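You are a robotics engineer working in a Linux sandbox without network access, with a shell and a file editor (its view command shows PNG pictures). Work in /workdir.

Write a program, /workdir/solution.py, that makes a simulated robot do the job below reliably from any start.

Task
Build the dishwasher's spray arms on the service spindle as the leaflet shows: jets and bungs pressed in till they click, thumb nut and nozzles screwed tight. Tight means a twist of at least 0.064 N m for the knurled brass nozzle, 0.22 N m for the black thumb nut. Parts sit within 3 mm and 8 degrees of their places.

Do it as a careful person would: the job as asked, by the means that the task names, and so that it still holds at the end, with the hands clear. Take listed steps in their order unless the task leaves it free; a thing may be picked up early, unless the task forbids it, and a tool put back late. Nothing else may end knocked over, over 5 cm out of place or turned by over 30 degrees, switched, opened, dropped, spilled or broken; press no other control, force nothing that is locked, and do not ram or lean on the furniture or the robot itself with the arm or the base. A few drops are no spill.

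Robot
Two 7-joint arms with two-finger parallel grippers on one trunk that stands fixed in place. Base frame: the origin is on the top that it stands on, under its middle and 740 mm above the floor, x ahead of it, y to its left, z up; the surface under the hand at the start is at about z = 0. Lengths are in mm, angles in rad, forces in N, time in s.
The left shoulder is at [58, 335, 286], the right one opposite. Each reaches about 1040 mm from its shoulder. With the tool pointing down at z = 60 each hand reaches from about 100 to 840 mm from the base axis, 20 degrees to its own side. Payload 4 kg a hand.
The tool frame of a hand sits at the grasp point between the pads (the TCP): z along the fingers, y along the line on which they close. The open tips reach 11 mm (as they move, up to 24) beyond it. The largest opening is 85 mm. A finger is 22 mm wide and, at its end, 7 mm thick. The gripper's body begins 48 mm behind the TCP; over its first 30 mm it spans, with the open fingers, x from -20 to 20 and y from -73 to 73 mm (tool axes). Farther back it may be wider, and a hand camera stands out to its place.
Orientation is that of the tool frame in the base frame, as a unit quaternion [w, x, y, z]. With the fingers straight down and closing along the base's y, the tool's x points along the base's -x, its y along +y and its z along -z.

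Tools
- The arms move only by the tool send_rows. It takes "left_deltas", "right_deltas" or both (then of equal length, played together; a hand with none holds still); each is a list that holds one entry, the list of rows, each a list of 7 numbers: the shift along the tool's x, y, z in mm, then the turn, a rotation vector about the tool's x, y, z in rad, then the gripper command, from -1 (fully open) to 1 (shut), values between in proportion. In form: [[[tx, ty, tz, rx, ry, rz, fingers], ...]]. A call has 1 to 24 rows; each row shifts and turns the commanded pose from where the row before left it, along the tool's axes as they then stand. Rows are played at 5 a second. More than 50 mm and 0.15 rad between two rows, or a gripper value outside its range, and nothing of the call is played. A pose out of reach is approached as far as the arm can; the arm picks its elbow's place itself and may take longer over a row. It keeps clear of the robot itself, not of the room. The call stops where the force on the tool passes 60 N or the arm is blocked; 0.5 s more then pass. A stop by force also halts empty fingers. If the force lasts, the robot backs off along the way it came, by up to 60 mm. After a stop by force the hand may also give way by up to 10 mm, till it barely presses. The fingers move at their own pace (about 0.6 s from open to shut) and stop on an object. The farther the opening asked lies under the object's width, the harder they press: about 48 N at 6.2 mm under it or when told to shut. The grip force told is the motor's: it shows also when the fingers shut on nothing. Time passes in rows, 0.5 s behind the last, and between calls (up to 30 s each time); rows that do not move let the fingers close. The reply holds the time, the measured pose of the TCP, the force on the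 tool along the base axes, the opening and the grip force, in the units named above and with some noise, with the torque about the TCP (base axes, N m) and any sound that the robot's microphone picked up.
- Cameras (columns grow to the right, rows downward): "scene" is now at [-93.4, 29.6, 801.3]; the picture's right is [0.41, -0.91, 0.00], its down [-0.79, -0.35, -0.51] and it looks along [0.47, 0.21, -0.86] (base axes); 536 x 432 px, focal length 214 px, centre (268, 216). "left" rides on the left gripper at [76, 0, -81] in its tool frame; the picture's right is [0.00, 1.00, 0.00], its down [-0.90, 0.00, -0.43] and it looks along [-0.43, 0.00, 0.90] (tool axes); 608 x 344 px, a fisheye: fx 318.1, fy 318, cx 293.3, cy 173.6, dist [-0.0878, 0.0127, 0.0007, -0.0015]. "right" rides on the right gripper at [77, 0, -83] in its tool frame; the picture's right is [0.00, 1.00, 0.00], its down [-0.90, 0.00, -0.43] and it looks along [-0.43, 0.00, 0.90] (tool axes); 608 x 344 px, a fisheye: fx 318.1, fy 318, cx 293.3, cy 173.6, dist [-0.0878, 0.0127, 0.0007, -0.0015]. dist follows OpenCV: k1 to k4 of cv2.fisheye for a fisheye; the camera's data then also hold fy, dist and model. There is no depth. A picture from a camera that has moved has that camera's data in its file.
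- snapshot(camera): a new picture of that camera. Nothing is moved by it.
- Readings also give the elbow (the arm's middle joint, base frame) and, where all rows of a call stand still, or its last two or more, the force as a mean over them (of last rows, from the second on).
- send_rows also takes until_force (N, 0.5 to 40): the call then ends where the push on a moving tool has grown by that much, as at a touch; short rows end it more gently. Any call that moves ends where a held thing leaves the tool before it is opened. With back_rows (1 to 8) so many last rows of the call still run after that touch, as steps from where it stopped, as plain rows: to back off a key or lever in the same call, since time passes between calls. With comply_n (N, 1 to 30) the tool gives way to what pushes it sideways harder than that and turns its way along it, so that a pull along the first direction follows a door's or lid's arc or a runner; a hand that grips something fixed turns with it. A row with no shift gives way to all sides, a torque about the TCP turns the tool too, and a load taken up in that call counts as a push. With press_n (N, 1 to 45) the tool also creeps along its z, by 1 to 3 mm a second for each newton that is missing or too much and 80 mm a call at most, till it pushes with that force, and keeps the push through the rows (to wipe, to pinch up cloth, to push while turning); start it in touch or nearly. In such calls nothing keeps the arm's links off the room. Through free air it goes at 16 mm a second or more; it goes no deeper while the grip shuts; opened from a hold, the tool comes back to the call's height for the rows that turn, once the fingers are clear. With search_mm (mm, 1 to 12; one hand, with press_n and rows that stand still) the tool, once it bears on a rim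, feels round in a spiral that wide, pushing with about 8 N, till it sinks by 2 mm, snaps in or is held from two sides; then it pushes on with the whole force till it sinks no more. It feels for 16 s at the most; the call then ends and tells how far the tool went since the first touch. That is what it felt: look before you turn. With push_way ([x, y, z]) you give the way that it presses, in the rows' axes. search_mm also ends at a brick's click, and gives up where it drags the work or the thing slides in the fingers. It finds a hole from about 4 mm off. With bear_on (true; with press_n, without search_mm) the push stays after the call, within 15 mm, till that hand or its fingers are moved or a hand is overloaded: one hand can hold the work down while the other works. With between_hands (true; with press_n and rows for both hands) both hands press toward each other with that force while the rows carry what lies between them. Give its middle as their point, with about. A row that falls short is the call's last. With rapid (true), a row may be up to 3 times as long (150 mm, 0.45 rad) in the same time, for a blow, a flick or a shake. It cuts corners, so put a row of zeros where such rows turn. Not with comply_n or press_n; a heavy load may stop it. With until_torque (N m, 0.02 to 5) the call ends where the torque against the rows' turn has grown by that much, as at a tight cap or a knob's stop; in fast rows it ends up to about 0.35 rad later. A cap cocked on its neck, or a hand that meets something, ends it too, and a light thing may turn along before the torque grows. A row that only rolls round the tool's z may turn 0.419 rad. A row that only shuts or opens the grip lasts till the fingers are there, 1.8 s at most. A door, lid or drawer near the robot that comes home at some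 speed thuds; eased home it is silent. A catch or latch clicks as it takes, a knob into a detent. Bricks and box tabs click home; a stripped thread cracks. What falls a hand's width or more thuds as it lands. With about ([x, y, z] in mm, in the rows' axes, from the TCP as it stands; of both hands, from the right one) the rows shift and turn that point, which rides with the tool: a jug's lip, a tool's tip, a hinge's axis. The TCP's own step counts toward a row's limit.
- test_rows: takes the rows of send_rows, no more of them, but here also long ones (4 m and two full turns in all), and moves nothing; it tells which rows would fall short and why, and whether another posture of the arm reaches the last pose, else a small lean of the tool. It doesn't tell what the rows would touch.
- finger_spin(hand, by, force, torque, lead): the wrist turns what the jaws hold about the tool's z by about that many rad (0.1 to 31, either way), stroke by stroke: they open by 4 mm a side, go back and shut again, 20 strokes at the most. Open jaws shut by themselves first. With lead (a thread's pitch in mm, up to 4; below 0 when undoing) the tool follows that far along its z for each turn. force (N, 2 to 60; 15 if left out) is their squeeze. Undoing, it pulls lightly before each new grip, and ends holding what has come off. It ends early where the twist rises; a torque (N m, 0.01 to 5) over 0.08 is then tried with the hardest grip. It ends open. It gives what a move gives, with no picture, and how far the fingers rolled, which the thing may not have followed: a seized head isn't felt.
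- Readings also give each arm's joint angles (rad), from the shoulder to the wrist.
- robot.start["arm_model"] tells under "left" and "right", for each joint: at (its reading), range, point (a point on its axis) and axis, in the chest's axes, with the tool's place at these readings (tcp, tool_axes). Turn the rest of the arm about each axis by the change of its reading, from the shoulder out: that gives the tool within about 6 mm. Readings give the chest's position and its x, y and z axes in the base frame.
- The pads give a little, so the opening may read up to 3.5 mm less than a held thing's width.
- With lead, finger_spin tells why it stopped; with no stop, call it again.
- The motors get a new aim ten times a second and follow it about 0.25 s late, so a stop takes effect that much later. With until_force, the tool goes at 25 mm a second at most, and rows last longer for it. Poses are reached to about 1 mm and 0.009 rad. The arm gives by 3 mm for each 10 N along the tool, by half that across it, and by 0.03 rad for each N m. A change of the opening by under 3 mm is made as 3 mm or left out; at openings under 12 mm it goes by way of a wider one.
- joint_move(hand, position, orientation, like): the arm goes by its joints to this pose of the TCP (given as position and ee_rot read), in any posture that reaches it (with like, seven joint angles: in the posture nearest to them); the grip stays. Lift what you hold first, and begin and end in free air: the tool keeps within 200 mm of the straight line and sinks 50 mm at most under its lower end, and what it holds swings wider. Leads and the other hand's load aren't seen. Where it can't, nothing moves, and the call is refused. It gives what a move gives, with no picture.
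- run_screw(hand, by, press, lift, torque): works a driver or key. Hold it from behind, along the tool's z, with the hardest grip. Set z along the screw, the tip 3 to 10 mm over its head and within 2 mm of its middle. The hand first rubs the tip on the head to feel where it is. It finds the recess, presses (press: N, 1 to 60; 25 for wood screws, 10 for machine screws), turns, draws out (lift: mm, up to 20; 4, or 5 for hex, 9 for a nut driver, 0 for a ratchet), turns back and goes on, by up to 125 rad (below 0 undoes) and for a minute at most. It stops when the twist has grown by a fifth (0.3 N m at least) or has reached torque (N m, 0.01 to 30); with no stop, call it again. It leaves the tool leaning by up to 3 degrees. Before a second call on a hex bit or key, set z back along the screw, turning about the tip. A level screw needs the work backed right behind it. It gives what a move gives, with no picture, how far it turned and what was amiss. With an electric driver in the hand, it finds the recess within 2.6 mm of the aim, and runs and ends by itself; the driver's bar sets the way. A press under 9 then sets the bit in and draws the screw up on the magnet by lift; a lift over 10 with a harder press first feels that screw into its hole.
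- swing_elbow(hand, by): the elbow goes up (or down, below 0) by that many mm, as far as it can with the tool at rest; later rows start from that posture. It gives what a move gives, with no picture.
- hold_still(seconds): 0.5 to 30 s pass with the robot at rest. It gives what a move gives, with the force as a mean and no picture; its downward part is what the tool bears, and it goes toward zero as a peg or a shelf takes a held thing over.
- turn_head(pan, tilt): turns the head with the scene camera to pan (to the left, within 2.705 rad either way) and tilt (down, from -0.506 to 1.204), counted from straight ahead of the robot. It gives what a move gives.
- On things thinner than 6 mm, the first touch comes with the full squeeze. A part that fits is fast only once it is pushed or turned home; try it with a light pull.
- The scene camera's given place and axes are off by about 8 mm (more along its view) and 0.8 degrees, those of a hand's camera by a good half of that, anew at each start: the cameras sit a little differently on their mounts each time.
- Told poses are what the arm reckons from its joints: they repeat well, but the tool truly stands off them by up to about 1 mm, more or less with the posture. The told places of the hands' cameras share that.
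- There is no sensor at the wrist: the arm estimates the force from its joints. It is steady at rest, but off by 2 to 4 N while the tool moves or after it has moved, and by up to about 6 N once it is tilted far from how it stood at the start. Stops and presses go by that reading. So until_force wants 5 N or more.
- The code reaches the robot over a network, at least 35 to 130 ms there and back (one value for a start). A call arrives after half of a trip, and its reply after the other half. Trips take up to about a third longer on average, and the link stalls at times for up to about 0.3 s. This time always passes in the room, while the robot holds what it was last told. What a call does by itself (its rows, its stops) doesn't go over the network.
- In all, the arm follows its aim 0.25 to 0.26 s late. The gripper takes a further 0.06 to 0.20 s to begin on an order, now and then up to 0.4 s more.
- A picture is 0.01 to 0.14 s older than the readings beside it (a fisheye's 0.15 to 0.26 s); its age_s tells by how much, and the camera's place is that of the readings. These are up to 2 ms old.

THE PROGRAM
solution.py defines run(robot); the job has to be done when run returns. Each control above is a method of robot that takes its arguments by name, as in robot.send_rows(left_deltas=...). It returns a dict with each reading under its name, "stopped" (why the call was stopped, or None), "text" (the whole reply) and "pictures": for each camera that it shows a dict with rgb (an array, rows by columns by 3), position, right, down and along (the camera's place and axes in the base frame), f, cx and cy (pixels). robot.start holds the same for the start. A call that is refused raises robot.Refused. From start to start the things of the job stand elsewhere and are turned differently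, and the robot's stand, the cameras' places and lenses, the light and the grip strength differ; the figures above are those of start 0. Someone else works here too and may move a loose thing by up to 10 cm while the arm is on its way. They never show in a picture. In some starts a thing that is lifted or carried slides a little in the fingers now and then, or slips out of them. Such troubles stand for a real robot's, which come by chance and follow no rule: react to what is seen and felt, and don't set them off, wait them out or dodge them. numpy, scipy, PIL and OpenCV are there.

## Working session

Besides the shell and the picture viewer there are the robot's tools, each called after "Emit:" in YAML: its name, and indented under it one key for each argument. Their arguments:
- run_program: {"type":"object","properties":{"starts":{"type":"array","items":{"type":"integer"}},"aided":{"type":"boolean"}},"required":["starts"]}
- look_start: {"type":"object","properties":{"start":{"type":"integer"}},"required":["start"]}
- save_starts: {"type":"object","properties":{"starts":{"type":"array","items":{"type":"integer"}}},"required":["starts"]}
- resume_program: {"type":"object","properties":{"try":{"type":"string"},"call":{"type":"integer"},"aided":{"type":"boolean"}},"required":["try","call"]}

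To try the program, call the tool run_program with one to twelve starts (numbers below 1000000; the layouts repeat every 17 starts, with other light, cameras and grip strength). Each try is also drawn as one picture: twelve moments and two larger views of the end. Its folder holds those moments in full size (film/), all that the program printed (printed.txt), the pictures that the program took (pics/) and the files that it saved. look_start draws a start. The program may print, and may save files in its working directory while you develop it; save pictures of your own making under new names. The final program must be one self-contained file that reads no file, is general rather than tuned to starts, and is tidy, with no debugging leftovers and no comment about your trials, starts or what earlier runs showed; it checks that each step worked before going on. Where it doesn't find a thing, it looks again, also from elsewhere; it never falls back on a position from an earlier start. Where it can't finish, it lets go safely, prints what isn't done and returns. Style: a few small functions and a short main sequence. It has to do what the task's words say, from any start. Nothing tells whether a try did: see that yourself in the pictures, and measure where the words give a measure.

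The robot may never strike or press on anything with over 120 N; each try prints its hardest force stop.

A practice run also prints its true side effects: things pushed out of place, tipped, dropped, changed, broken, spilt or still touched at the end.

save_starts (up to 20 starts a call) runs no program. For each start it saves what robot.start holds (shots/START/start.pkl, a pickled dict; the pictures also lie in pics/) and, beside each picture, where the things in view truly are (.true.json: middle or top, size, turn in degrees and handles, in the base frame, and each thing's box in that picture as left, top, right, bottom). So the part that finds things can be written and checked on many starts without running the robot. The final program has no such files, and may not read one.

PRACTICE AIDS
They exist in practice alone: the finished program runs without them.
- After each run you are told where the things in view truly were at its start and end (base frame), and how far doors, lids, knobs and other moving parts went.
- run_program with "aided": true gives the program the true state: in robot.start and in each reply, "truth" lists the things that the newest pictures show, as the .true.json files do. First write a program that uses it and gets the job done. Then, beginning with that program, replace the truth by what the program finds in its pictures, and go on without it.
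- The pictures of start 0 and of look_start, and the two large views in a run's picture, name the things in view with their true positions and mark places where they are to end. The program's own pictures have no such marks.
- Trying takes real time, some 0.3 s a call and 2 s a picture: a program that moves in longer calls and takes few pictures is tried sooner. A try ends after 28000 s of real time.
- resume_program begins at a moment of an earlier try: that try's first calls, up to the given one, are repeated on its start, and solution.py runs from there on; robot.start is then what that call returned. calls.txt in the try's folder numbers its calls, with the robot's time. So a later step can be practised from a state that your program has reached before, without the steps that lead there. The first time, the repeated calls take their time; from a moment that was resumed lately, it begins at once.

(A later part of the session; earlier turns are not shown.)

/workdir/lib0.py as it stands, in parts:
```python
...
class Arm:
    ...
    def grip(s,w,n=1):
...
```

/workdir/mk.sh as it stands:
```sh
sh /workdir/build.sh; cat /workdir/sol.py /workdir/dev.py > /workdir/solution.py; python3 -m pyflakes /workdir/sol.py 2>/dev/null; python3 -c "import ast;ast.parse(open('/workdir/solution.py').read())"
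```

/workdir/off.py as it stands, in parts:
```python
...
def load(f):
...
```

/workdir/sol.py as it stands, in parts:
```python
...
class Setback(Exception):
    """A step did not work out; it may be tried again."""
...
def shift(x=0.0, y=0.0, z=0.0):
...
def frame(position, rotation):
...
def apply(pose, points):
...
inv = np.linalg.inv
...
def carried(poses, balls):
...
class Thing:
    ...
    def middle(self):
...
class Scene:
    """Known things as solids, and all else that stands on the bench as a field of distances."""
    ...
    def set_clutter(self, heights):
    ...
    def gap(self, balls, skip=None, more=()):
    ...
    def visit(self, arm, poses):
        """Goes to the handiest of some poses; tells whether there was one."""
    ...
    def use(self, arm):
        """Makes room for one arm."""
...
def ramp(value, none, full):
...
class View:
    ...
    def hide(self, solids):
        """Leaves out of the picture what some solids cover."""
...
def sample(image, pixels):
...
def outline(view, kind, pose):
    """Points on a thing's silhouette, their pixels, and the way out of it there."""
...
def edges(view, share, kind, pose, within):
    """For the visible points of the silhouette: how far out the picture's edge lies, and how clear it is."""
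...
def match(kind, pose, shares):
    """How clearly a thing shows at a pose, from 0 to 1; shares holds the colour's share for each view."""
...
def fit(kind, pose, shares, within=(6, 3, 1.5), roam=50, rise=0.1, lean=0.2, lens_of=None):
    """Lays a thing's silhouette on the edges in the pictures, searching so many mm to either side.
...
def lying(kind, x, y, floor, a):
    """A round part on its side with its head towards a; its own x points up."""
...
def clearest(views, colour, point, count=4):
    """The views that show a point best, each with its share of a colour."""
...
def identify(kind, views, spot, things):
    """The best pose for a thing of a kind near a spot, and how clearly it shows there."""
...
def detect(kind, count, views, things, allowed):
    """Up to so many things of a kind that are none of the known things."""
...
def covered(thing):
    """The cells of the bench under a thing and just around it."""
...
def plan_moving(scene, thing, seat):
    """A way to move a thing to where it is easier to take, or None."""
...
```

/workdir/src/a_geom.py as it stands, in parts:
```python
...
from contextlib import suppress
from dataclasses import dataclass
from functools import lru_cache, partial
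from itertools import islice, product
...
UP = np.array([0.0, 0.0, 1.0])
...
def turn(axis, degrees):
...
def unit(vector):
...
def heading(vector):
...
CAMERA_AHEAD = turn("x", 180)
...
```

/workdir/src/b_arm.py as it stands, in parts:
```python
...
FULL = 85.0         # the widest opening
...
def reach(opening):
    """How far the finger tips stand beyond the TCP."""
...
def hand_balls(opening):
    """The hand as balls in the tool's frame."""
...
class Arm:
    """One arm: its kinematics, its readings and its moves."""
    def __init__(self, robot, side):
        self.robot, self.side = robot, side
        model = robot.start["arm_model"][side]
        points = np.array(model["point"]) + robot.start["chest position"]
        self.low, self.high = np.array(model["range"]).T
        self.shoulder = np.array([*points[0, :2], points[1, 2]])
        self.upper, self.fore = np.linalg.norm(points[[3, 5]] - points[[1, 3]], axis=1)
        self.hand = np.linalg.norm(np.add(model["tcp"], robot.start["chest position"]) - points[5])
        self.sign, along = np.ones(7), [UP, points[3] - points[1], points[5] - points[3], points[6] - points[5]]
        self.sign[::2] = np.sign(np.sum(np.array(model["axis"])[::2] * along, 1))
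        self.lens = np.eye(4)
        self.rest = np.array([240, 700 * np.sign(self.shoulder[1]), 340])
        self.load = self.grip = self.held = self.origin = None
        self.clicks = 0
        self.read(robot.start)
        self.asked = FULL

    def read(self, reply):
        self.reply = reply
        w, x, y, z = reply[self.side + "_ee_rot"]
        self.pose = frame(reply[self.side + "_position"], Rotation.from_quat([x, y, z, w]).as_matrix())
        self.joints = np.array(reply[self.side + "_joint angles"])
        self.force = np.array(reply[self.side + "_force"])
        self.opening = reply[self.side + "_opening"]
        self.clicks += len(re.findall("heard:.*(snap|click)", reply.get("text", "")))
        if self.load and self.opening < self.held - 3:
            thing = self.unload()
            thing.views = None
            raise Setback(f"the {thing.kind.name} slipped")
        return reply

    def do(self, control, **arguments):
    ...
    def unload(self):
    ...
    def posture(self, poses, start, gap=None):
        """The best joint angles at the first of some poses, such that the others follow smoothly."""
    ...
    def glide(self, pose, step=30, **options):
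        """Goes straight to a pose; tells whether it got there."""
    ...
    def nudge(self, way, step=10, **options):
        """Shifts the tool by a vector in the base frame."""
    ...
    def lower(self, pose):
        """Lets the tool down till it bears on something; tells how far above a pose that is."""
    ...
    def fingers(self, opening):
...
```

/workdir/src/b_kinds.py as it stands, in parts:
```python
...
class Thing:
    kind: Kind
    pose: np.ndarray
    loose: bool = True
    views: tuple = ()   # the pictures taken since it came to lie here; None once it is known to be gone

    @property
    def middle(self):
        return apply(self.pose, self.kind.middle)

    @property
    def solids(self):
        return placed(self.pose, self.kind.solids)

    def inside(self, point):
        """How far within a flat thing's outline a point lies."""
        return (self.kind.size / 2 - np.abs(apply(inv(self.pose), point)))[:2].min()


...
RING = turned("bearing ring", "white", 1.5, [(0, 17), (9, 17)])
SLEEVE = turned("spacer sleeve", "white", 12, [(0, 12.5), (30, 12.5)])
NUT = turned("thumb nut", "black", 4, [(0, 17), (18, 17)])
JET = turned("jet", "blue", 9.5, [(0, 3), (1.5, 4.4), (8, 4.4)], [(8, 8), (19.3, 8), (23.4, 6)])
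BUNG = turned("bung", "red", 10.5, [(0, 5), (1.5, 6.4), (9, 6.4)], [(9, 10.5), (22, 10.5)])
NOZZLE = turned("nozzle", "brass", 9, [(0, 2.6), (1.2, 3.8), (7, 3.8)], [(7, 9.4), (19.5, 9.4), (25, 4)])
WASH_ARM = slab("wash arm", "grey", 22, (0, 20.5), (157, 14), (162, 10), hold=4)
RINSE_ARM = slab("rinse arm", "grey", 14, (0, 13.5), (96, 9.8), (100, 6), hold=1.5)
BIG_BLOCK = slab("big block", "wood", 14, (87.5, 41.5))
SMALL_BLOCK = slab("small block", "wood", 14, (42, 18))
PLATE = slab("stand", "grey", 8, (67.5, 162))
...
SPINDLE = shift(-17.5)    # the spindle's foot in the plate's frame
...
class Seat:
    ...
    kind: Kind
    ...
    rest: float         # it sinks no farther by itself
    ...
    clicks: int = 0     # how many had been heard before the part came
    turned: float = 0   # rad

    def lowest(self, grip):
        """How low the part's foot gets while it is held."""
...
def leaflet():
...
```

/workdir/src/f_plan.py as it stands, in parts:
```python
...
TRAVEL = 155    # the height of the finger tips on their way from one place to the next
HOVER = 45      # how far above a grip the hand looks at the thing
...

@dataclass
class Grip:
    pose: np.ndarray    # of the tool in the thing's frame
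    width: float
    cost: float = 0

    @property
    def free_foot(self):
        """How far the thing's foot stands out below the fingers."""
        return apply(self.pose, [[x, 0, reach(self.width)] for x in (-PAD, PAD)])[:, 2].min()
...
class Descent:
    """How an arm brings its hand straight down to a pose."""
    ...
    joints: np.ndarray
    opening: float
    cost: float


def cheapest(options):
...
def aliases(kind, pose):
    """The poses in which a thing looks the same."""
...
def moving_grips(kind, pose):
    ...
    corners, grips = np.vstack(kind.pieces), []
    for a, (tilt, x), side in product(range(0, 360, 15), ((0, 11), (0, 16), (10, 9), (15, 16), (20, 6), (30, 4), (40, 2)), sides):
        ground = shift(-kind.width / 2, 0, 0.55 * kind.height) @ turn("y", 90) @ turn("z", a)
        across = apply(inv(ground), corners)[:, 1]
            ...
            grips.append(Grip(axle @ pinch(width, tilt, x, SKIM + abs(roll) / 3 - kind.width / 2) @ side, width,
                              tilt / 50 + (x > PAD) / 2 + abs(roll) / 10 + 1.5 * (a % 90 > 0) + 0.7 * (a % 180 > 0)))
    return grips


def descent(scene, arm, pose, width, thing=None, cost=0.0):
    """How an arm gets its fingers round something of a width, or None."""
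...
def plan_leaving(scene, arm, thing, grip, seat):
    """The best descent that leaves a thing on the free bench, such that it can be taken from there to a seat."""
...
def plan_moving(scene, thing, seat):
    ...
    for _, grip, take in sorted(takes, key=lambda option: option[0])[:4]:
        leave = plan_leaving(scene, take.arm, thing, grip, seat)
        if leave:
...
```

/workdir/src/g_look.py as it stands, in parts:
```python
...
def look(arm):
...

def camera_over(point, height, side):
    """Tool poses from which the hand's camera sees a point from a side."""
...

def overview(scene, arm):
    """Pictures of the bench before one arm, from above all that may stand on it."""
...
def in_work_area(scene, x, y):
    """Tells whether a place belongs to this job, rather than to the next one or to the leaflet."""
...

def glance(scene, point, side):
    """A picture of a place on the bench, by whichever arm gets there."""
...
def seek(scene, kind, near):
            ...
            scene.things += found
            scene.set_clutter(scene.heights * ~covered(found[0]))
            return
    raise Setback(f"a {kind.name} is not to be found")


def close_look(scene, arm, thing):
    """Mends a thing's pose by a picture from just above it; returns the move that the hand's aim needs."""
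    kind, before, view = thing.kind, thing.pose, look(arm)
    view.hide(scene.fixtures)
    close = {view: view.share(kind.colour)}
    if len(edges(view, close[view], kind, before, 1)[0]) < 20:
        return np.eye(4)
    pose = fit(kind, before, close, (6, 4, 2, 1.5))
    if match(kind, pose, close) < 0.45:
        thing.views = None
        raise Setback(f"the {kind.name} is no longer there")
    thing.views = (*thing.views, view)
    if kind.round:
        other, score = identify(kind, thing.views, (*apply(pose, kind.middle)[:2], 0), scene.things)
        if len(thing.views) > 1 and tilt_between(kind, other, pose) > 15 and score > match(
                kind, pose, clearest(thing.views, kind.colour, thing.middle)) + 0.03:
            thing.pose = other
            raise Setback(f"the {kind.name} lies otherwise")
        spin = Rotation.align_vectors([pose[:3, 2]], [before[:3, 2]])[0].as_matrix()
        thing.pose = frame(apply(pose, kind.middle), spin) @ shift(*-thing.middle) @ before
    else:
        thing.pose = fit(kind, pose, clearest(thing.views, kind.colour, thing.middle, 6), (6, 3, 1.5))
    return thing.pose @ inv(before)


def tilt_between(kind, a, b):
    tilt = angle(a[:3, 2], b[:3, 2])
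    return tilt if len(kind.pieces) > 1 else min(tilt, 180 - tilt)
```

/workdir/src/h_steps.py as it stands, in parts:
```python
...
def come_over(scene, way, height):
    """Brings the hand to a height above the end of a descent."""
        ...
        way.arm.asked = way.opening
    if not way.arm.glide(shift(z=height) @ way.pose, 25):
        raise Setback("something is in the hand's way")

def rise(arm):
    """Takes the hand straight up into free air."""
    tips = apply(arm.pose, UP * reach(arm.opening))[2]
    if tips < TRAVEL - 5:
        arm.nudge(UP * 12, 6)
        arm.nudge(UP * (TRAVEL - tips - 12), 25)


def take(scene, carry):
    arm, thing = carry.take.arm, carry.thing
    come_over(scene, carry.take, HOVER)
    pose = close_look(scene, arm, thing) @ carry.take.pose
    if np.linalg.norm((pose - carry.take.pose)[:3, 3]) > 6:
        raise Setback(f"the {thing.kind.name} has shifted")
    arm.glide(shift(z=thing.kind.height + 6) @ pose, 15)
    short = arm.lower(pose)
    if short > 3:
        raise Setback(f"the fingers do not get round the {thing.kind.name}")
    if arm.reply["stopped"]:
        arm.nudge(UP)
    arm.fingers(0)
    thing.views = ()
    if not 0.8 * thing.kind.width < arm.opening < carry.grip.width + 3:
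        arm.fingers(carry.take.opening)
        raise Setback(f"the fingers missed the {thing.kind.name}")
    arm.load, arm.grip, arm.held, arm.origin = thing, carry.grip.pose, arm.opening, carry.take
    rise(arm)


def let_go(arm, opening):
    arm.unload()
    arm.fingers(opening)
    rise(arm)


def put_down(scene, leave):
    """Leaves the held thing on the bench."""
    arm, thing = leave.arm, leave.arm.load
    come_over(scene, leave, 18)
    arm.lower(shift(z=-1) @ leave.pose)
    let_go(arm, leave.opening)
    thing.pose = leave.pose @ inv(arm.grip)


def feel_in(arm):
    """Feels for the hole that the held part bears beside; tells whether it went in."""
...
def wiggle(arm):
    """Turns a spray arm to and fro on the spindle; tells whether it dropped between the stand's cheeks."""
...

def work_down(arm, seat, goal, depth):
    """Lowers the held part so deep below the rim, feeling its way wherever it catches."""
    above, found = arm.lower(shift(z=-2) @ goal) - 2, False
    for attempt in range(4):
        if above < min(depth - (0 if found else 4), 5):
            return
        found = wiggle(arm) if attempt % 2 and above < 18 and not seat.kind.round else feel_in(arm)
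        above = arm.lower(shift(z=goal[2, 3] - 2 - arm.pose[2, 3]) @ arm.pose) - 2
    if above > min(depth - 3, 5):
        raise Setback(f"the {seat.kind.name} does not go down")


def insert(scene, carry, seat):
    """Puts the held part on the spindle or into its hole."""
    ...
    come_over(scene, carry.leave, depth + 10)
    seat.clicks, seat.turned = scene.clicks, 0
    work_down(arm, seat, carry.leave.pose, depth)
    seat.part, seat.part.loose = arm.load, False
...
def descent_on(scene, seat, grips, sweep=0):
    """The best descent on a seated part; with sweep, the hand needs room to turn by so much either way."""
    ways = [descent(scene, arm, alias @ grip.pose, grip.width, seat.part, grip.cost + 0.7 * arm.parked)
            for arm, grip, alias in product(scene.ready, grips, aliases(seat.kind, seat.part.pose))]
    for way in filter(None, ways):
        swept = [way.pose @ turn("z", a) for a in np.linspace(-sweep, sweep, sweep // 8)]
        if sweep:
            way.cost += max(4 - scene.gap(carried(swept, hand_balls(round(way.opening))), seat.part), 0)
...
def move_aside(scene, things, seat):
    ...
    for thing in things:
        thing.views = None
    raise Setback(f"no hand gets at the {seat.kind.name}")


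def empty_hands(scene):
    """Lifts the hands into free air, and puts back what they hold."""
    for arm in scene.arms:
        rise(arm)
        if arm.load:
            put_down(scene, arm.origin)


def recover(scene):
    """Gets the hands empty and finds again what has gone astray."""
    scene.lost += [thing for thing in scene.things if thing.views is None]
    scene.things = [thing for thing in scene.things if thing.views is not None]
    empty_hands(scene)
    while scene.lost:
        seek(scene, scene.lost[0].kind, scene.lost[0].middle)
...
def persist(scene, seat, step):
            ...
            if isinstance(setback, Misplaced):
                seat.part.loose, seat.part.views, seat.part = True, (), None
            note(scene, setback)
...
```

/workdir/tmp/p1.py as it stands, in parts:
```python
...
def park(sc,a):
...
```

```bash
cd /workdir && python3 - <<'E'
def sub(f,a,b):
    s=open(f).read(); assert s.count(a)==1,(f,a); open(f,'w').write(s.replace(a,b))
sub('src/b_arm.py','''        if self.load and self.opening < self.held - 3:
            thing = self.unload()
            thing.views = None
            raise Setback(f"the {thing.kind.name} slipped")
''','''        if self.load and self.opening < self.held - 3:
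            thing, self.held = self.load, self.opening
            if self.opening < 4:
                self.unload().gone = True
            raise Setback(f"the {thing.kind.name} slipped")
''')
sub('src/b_kinds.py','''; None once it is known to be gone
''','''
    gone: bool = False  # it has to be looked for
    sure: bool = False  # it was looked for, and found where it had been
''')
sub('src/b_kinds.py','''    turned: float = 0   # rad
''','''    turned: float = 0   # rad
    slides: int = 0
''')
s=open('src/g_look.py').read()
a=s.index('def close_look'); b=s.index('def tilt_between')
s=s[:a]+'''def close_look(scene, arm, thing):
    """Mends a thing's pose by a picture from just above it; returns the move that the hand's aim needs."""
    kind, before, view = thing.kind, thing.pose, look(arm)
    view.hide(scene.fixtures)
    close = {view: view.share(kind.colour)}
    if len(edges(view, close[view], kind, before, 1)[0]) < 20:
        return np.eye(4)
    pose = fit(kind, before, close, (6, 4, 2, 1.5))
    there = match(kind, pose, close) > 0.45
    thing.views = (*thing.views, view)
    if there and not kind.round:
        pose = fit(kind, pose, clearest(thing.views, kind.colour, thing.middle, 6), (6, 3, 1.5))
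        there = np.linalg.norm((pose - before)[:3, 3]) < 3
    elif there:
        other, score = identify(kind, thing.views, (*apply(pose, kind.middle)[:2], 0), scene.things)
        if len(thing.views) > 1 and tilt_between(kind, other, pose) > 15 and score > match(
                kind, pose, clearest(thing.views, kind.colour, thing.middle)) + 0.03:
            thing.pose = other
            raise Setback(f"the {kind.name} lies otherwise")
        spin = Rotation.align_vectors([pose[:3, 2]], [before[:3, 2]])[0].as_matrix()
        pose = frame(apply(pose, kind.middle), spin) @ shift(*-thing.middle) @ before
    if there:
        thing.pose = pose
    elif not thing.sure:
        thing.gone = True
        raise Setback(f"the {kind.name} is no longer there")
    return thing.pose @ inv(before)


def has_slid(arm):
    """Tells by a picture whether a small coloured part has slid along the finger pads."""
    view, kind = look(arm), arm.load.kind
    share, slides, steps = ramp(view.share(kind.colour), 0, 0.3), np.arange(-12, 13), np.arange(-14, 15, 2)
    scores = np.zeros(len(slides))
    for i, slide in enumerate(slides):
        points, pixels, ways = outline(view, kind, arm.pose @ shift(slide) @ inv(arm.grip))
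        between = np.abs(apply(inv(arm.pose), points)[:, 1]) < kind.width / 4
        scores[i] = np.mean(-np.sign(steps) * sample(share, pixels[between, None] + ways[between, None] * steps[:, None]))
    return scores.max() > scores[np.abs(slides) <= 3].max() + 0.05


'''+s[b:]
s=s.replace('''            scene.set_clutter(scene.heights * ~covered(found[0]))
            return
''','''            scene.set_clutter(scene.heights * ~covered(found[0]))
            found[0].sure = np.linalg.norm(found[0].middle - near) < 3
            return
''')
open('src/g_look.py','w').write(s)

s=open('src/h_steps.py').read()
a=s.index('def work_down'); b=s.index('def insert')
s=s[:a]+'''def work_down(arm, seat, goal, depth):
    """Lowers the held part to a goal so deep below the rim, feeling its way wherever it catches."""
    above, limit = arm.lower(shift(z=-2) @ goal) - 2, min(depth - 4, 5)
    while above > limit:
        found = feel_in(arm) or (not seat.kind.round and 5 < arm.pose[2, 3] - goal[2, 3] < 18 and wiggle(arm))
        before, above = above, arm.lower(shift(z=goal[2, 3] - 2 - arm.pose[2, 3]) @ arm.pose) - 2
        limit = min(depth - (0 if found else 3), 5)
        if above > max(limit, before - 5):
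            raise Setback(f"the {seat.kind.name} does not go down")


'''+s[b:]
s=s.replace('''    seat.clicks, seat.turned = scene.clicks, 0
''','''    if (seat.x or seat.y) and seat.slides < 2 and has_slid(arm):
        seat.slides += 1
        raise Setback(f"the {seat.kind.name} has slid in the fingers")
    seat.clicks, seat.turned = scene.clicks, 0
''')
s=s.replace('''    short = arm.lower(pose)
    if short > 3:
        raise''','''    thing.views, thing.sure, thing.gone = (), False, True
    if arm.lower(pose) > 3:
        raise''').replace('''    thing.views = ()
    if not 0.8''','''    if not 0.8''').replace('''arm.opening, carry.take
''','''arm.opening, carry.take
    thing.gone = False
''').replace('''        thing.views = None
''','''        thing.gone = True
''').replace('''        if arm.load:
            put_down(scene, arm.origin)
''','''        if arm.load:
            thing = arm.load
            put_down(scene, arm.origin)
            thing.gone = True
''').replace('''    scene.lost += [thing for thing in scene.things if thing.views is None]
    scene.things = [thing for thing in scene.things if thing.views is not None]
    empty_hands(scene)
''','''    empty_hands(scene)
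    scene.lost += [thing for thing in scene.things if thing.gone]
    scene.things = [thing for thing in scene.things if not thing.gone]
''').replace("seat.part.loose, seat.part.views, seat.part = True, (), None","seat.part.gone, seat.part = True, None")
open('src/h_steps.py','w').write(s)
E
grep -n "views is None\|views = None" src/*.py; sh mk.sh
cat > tmp/mc.py <<'E'
# can dropped parts near the assembly be taken?
import sys; sys.path.insert(0,'/workdir'); sys.path.insert(0,'/workdir/tmp')
from off import *
from p1 import park,setq,R
K={k.name:k for k in(PLATE,BIG_BLOCK,SMALL_BLOCK,WASH_ARM,RINSE_ARM,JET,BUNG,NOZZLE,RING,SLEEVE,NUT)}
th,H=pickle.load(open('tmp/s17b.pkl','rb'))
arms=[Arm(R,'left'),Arm(R,'right')]; sc=Scene(arms); sc.things=[Thing(K[n],p,l) for n,p,l in th if not l]; sc.stand=sc.things[0]; sc.set_clutter(H); sc.ready=arms
for a in arms: park(sc,a)
n=int(sys.argv[1]); seats=leaflet()
for s in seats[:n]: sc.things.append(Thing(s.kind,s.pose(sc.stand,s.home),False))
rng=np.random.default_rng(int(sys.argv[2])); k=seats[n].kind; ok=0; N=0
while N<int(sys.argv[3]):
    x,y,hd=rng.uniform(-65,100),rng.uniform(-175,175),rng.uniform(0,360); c=apply(sc.stand.pose@SPINDLE,[x,y,0]); d=sc.stand.inside(c)
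    j=Thing(k,lying(k,c[0],c[1],8*(d>0),hd))
    if sc.gap(carried(shift(z=.3)@j.pose,k.balls))<0: continue
    sc.things.append(j); N+=1; t=time.time(); c=plan_moving(sc,j,seats[n]); ok+=bool(c)
    if not c: print('  no',round(x),round(y),round(hd),'%.0fs'%(time.time()-t))
    sc.things.pop()
print(k.name,ok,N)
E
(python3 tmp/mc.py 5 0 40 > tmp/o1 & python3 tmp/mc.py 14 1 40 > tmp/o2; wait; cat tmp/o1 tmp/o2)
```

```text
  no 33 -57 141 10s
  no 2 -106 33 8s
  no 5 42 358 8s
  no 3 82 256 7s
  no -17 30 199 7s
  no 3 111 226 5s
  no -14 -81 311 9s
  no 30 36 346 8s
  no 40 -1 59 9s
jet 31 40
  no -11 101 109 8s
  no -29 49 290 9s
  no -24 94 76 8s
  no -38 -44 114 13s
  no -48 47 137 9s
  no 4 58 164 10s
  no -13 -65 208 14s
  no 49 0 28 12s
  no 16 -101 48 13s
  no 19 100 106 8s
  no -34 -38 83 12s
  no -14 -37 339 14s
  no -6 50 137 10s
nozzle 27 40
```

```bash
cd /workdir && python3 - <<'E'
def sub(f,a,b):
    s=open(f).read(); assert s.count(a)==1,(f,a); open(f,'w').write(s.replace(a,b))
sub('src/f_plan.py','''    cost: float = 0

    @property
    def free_foot''','''    cost: float = 0
    entry: float = 0    # how far the hand comes in from the side, to reach under something

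    @property
    def free_foot''')
sub('src/f_plan.py','''    opening: float
    cost: float
''','''    opening: float
    cost: float
    aside: np.ndarray   # from the pose to where the hand comes down
''')
sub('src/f_plan.py','''    for a, (tilt, x), side in product(range(0, 360, 15), ((0, 11), (0, 16), (10, 9), (15, 16), (20, 6), (30, 4), (40, 2)), sides):
''','''    leans = (0, 11), (0, 16), (10, 9), (15, 16), (20, 6), (30, 4), (40, 2), (55, 0), (68, -2), (78, -3)
    for a, (tilt, x), side in product(range(0, 360, 15), leans, sides):
''')
sub('src/f_plan.py','''0.7 * (a % 180 > 0)))
''','''0.7 * (a % 180 > 0),
                              entry=50 * (tilt > 50)))
''')
s=open('src/f_plan.py').read()
a=s.index('def descent('); b=s.index('@dataclass\nclass Carry')
s=s[:a]+'''def descent(scene, arm, pose, grip, thing=None):
    """How an arm gets its fingers round a thing for a grip at a pose, or None."""
    gap, aside = partial(scene.gap, skip=thing), unit(pose[:3, 2] * [-1, -1, 0]) * grip.entry
    foot = shift(*aside) @ pose
    top = shift(z=max(TRAVEL - apply(pose, UP * reach(grip.width))[2], 60)) @ foot
    way = [top, shift(z=HOVER) @ foot, pose]
    if not np.isfinite(arm.posture(way, arm.joints)[1]):
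        return None
    for spare in (14, 7) if grip.width else (0,):
        hand = hand_balls(round(grip.width + spare))
        if gap(carried([shift(*aside * i / 5) @ pose for i in range(5 if grip.entry else 1)], hand)) < 0.2:
            continue
        room = gap(carried([shift(z=h) @ foot for h in (4, 12, 25, 45, 70, 100)], hand))
        if room > (4 if spare > 7 else 1.2):
            joints, effort = arm.posture(way, arm.joints, gap)
            cost = grip.cost + effort + 0.4 * max(5 - room, 0) + 0.4 * (spare == 7)
            return None if joints is None else Descent(arm, pose, top, joints, grip.width + spare, cost, aside)
    return None


def descent_to(scene, arm, grip, kind, pose, thing=None):
    """The best descent that puts a grip on a thing at a pose."""
    return cheapest(descent(scene, arm, alias @ grip.pose, grip, thing) for alias in aliases(kind, pose))


'''+s[b:]
s=s.replace("plan_leaving(scene, take.arm, thing, grip, seat)","plan_leaving(scene, take.arm, thing, replace(grip, entry=0), seat)")
open('src/f_plan.py','w').write(s)
sub('src/a_geom.py','import dataclass\n','import dataclass, replace\n')
sub('src/h_steps.py','''    ways = [descent(scene, arm, alias @ grip.pose, grip.width, seat.part, grip.cost + 0.7 * arm.parked)
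''','''    ways = [descent(scene, arm, alias @ grip.pose, grip, seat.part)
''')
sub('src/h_steps.py','''        swept = [way.pose @ turn("z", a) for a in np.linspace(-sweep, sweep, sweep // 8)]
''','''        way.cost += 0.7 * way.arm.parked
        swept = [way.pose @ turn("z", a) for a in np.linspace(-sweep, sweep, sweep // 8)]
''')
sub('src/h_steps.py','''way.arm.glide(shift(z=height) @ way.pose, 25)''','''way.arm.glide(shift(*way.aside + UP * height) @ way.pose, 25)''')
s=open('src/h_steps.py').read()
a=s.index('def rise('); b=s.index('def let_go')
s=s[:a]+'''def rise(arm):
    """Takes the hand up into free air, the way that it came."""
    if arm.aside.any():
        aside, arm.aside = arm.aside, np.zeros(3)
        arm.nudge(aside + UP * 2, 5)
    tips = apply(arm.pose, UP * reach(arm.opening))[2]
    if tips < TRAVEL - 5:
        arm.nudge(UP * 12, 6)
        arm.nudge(UP * max(TRAVEL - tips - 12, 0), 25)


def reach_round(arm, pose, aside):
    """Brings the open fingers round a thing; tells whether they got there."""
    if arm.lower(shift(*aside) @ pose) > 3:
        return False
    if arm.reply["stopped"]:
        arm.nudge(UP)
    if aside.any():
        arm.aside = aside
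        arm.glide(pose, 4, until_force=8)
    return np.linalg.norm((arm.pose - pose)[:3, 3]) < 5


def take(scene, carry):
    way, thing = carry.take, carry.thing
    arm = way.arm
    come_over(scene, way, HOVER)
    pose = close_look(scene, arm, thing) @ way.pose
    if np.linalg.norm((pose - way.pose)[:3, 3]) > 6:
        raise Setback(f"the {thing.kind.name} has shifted")
    thing.views, thing.sure, thing.gone = (), False, True
    arm.glide(shift(*way.aside + UP * (thing.kind.height + 6)) @ pose, 15)
    if not reach_round(arm, pose, way.aside):
        raise Setback(f"the fingers do not get round the {thing.kind.name}")
    arm.fingers(0)
    if not 0.8 * thing.kind.width < arm.opening < carry.grip.width + 3:
        arm.fingers(way.opening)
        raise Setback(f"the fingers missed the {thing.kind.name}")
    arm.load, arm.grip, arm.held, arm.origin = thing, carry.grip.pose, arm.opening, way
    thing.gone = False
    rise(arm)


'''+s[b:]
s=s.replace('''    arm.lower(shift(z=-1) @ leave.pose)
    let_go(arm, leave.opening)
    thing.pose = leave.pose @ inv(arm.grip)
''','''    pose = shift(*leave.aside) @ leave.pose
    arm.lower(shift(z=-1) @ pose)
    let_go(arm, leave.opening)
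    thing.pose = pose @ inv(arm.grip)
''')
open('src/h_steps.py','w').write(s)
sub('src/b_arm.py','        self.clicks = 0\n','        self.clicks, self.aside = 0, np.zeros(3)\n')

s=open('src/g_look.py').read()
a=s.index('def camera_over'); b=s.index('def overview')
s=s[:a]+'''def camera_over(point, height, side, lean=0):
    """Tool poses from which the hand's camera sees a point from a side, from above or leaning down to it."""
    over = shift(*point[:2]) @ turn("z", side) @ turn("y", lean) @ shift(z=height)
    return [over @ turn("y", tilt) @ shift(45) @ CAMERA_AHEAD for tilt in (0, -15, 15)]


'''+s[b:]
a=s.index('def glance'); b=s.index('def close_look')
s=s[:a]+'''def glance(scene, point, side, lean):
    """A picture of a place on the bench, by whichever arm gets there."""
    for arm in sorted(scene.ready, key=lambda arm: np.linalg.norm(point - arm.shoulder) + 300 * arm.parked):
        out = unit((point - arm.shoulder) * [1, 1, 0])
        scene.use(arm)
        arm.asked = FULL
        for height, along in product((200, 280), (0, 90, -90, 170)):
            if scene.visit(arm, camera_over(point + out * along, height, side + (0 if lean else heading(out)), lean)):
                arm.fingers(FULL)
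                view = look(arm)
                view.hide(scene.fixtures)
                return [view]
    return []


def seek(scene, kind, near):
    """Looks for one more thing of a kind: near a place, under the spray arms, and all over the bench."""
    looks = [(np.array([x, scene.stand.middle[1] + y, 0]), (60, -60), 0) for x in (210, 450) for y in range(-400, 401, 200)]
    looks += [(apply(scene.stand.pose @ SPINDLE, [0, y, 0]), (155, 205), 40) for y in (70, -70)]
    for place, sides, lean in [(near * [1, 1, 0], (60, -60), 0), *sorted(looks, key=lambda item: np.linalg.norm(item[0] - near))]:
        views = [view for side in sides for view in glance(scene, place, side, lean)]
        found = views and detect(kind, 1, views, scene.things, lambda x, y: (
            in_work_area(scene, x, y) and np.hypot(x - place[0], y - place[1]) < (110 if lean else 190)))
        if found:
            scene.things += found
            scene.set_clutter(scene.heights * ~covered(found[0]))
            found[0].sure = np.linalg.norm(found[0].middle - near) < 3
            return
    raise Setback(f"a {kind.name} is not to be found")


'''+s[b:]
open('src/g_look.py','w').write(s)
E
sh mk.sh; (python3 tmp/mc.py 5 0 40 > tmp/o1 & python3 tmp/mc.py 14 1 40 > tmp/o2; wait; cat tmp/o1 tmp/o2)
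```

```text
  no 33 -57 141 4s
  no 2 -106 33 4s
  no 5 42 358 4s
  no 3 82 256 3s
  no -17 30 199 4s
  no 3 111 226 3s
  no -14 -81 311 4s
  no 30 36 346 4s
  no 40 -1 59 4s
jet 31 40
  no -11 101 109 4s
  no -29 49 290 4s
  no -24 94 76 4s
  no -38 -44 114 6s
  no 4 58 164 5s
  no -13 -65 208 6s
  no 49 0 28 6s
  no 16 -101 48 6s
  no 19 100 106 4s
  no -34 -38 83 5s
  no -14 -37 339 6s
  no -6 50 137 5s
nozzle 28 40
```

```bash
cd /workdir; ls; wc -l src/*.py
```

```text
__pycache__
ba0.py
build.sh
core.py
core2.py
core3.py
dev.py
ex1.py
kin0.py
lg.sh
lib0.py
meas.py
mk.sh
mont.py
mv.py
off.py
ov.py
pics
runs
shots
sol.py
solution.py
src
st.py
start0
tmp
vis0.py
vw.py
  117 src/a_geom.py
  212 src/b_arm.py
  115 src/b_kinds.py
   90 src/c_scene.py
  170 src/d_vision.py
  112 src/e_find.py
  195 src/f_plan.py
  163 src/g_look.py
  271 src/h_steps.py
 1445 total
```

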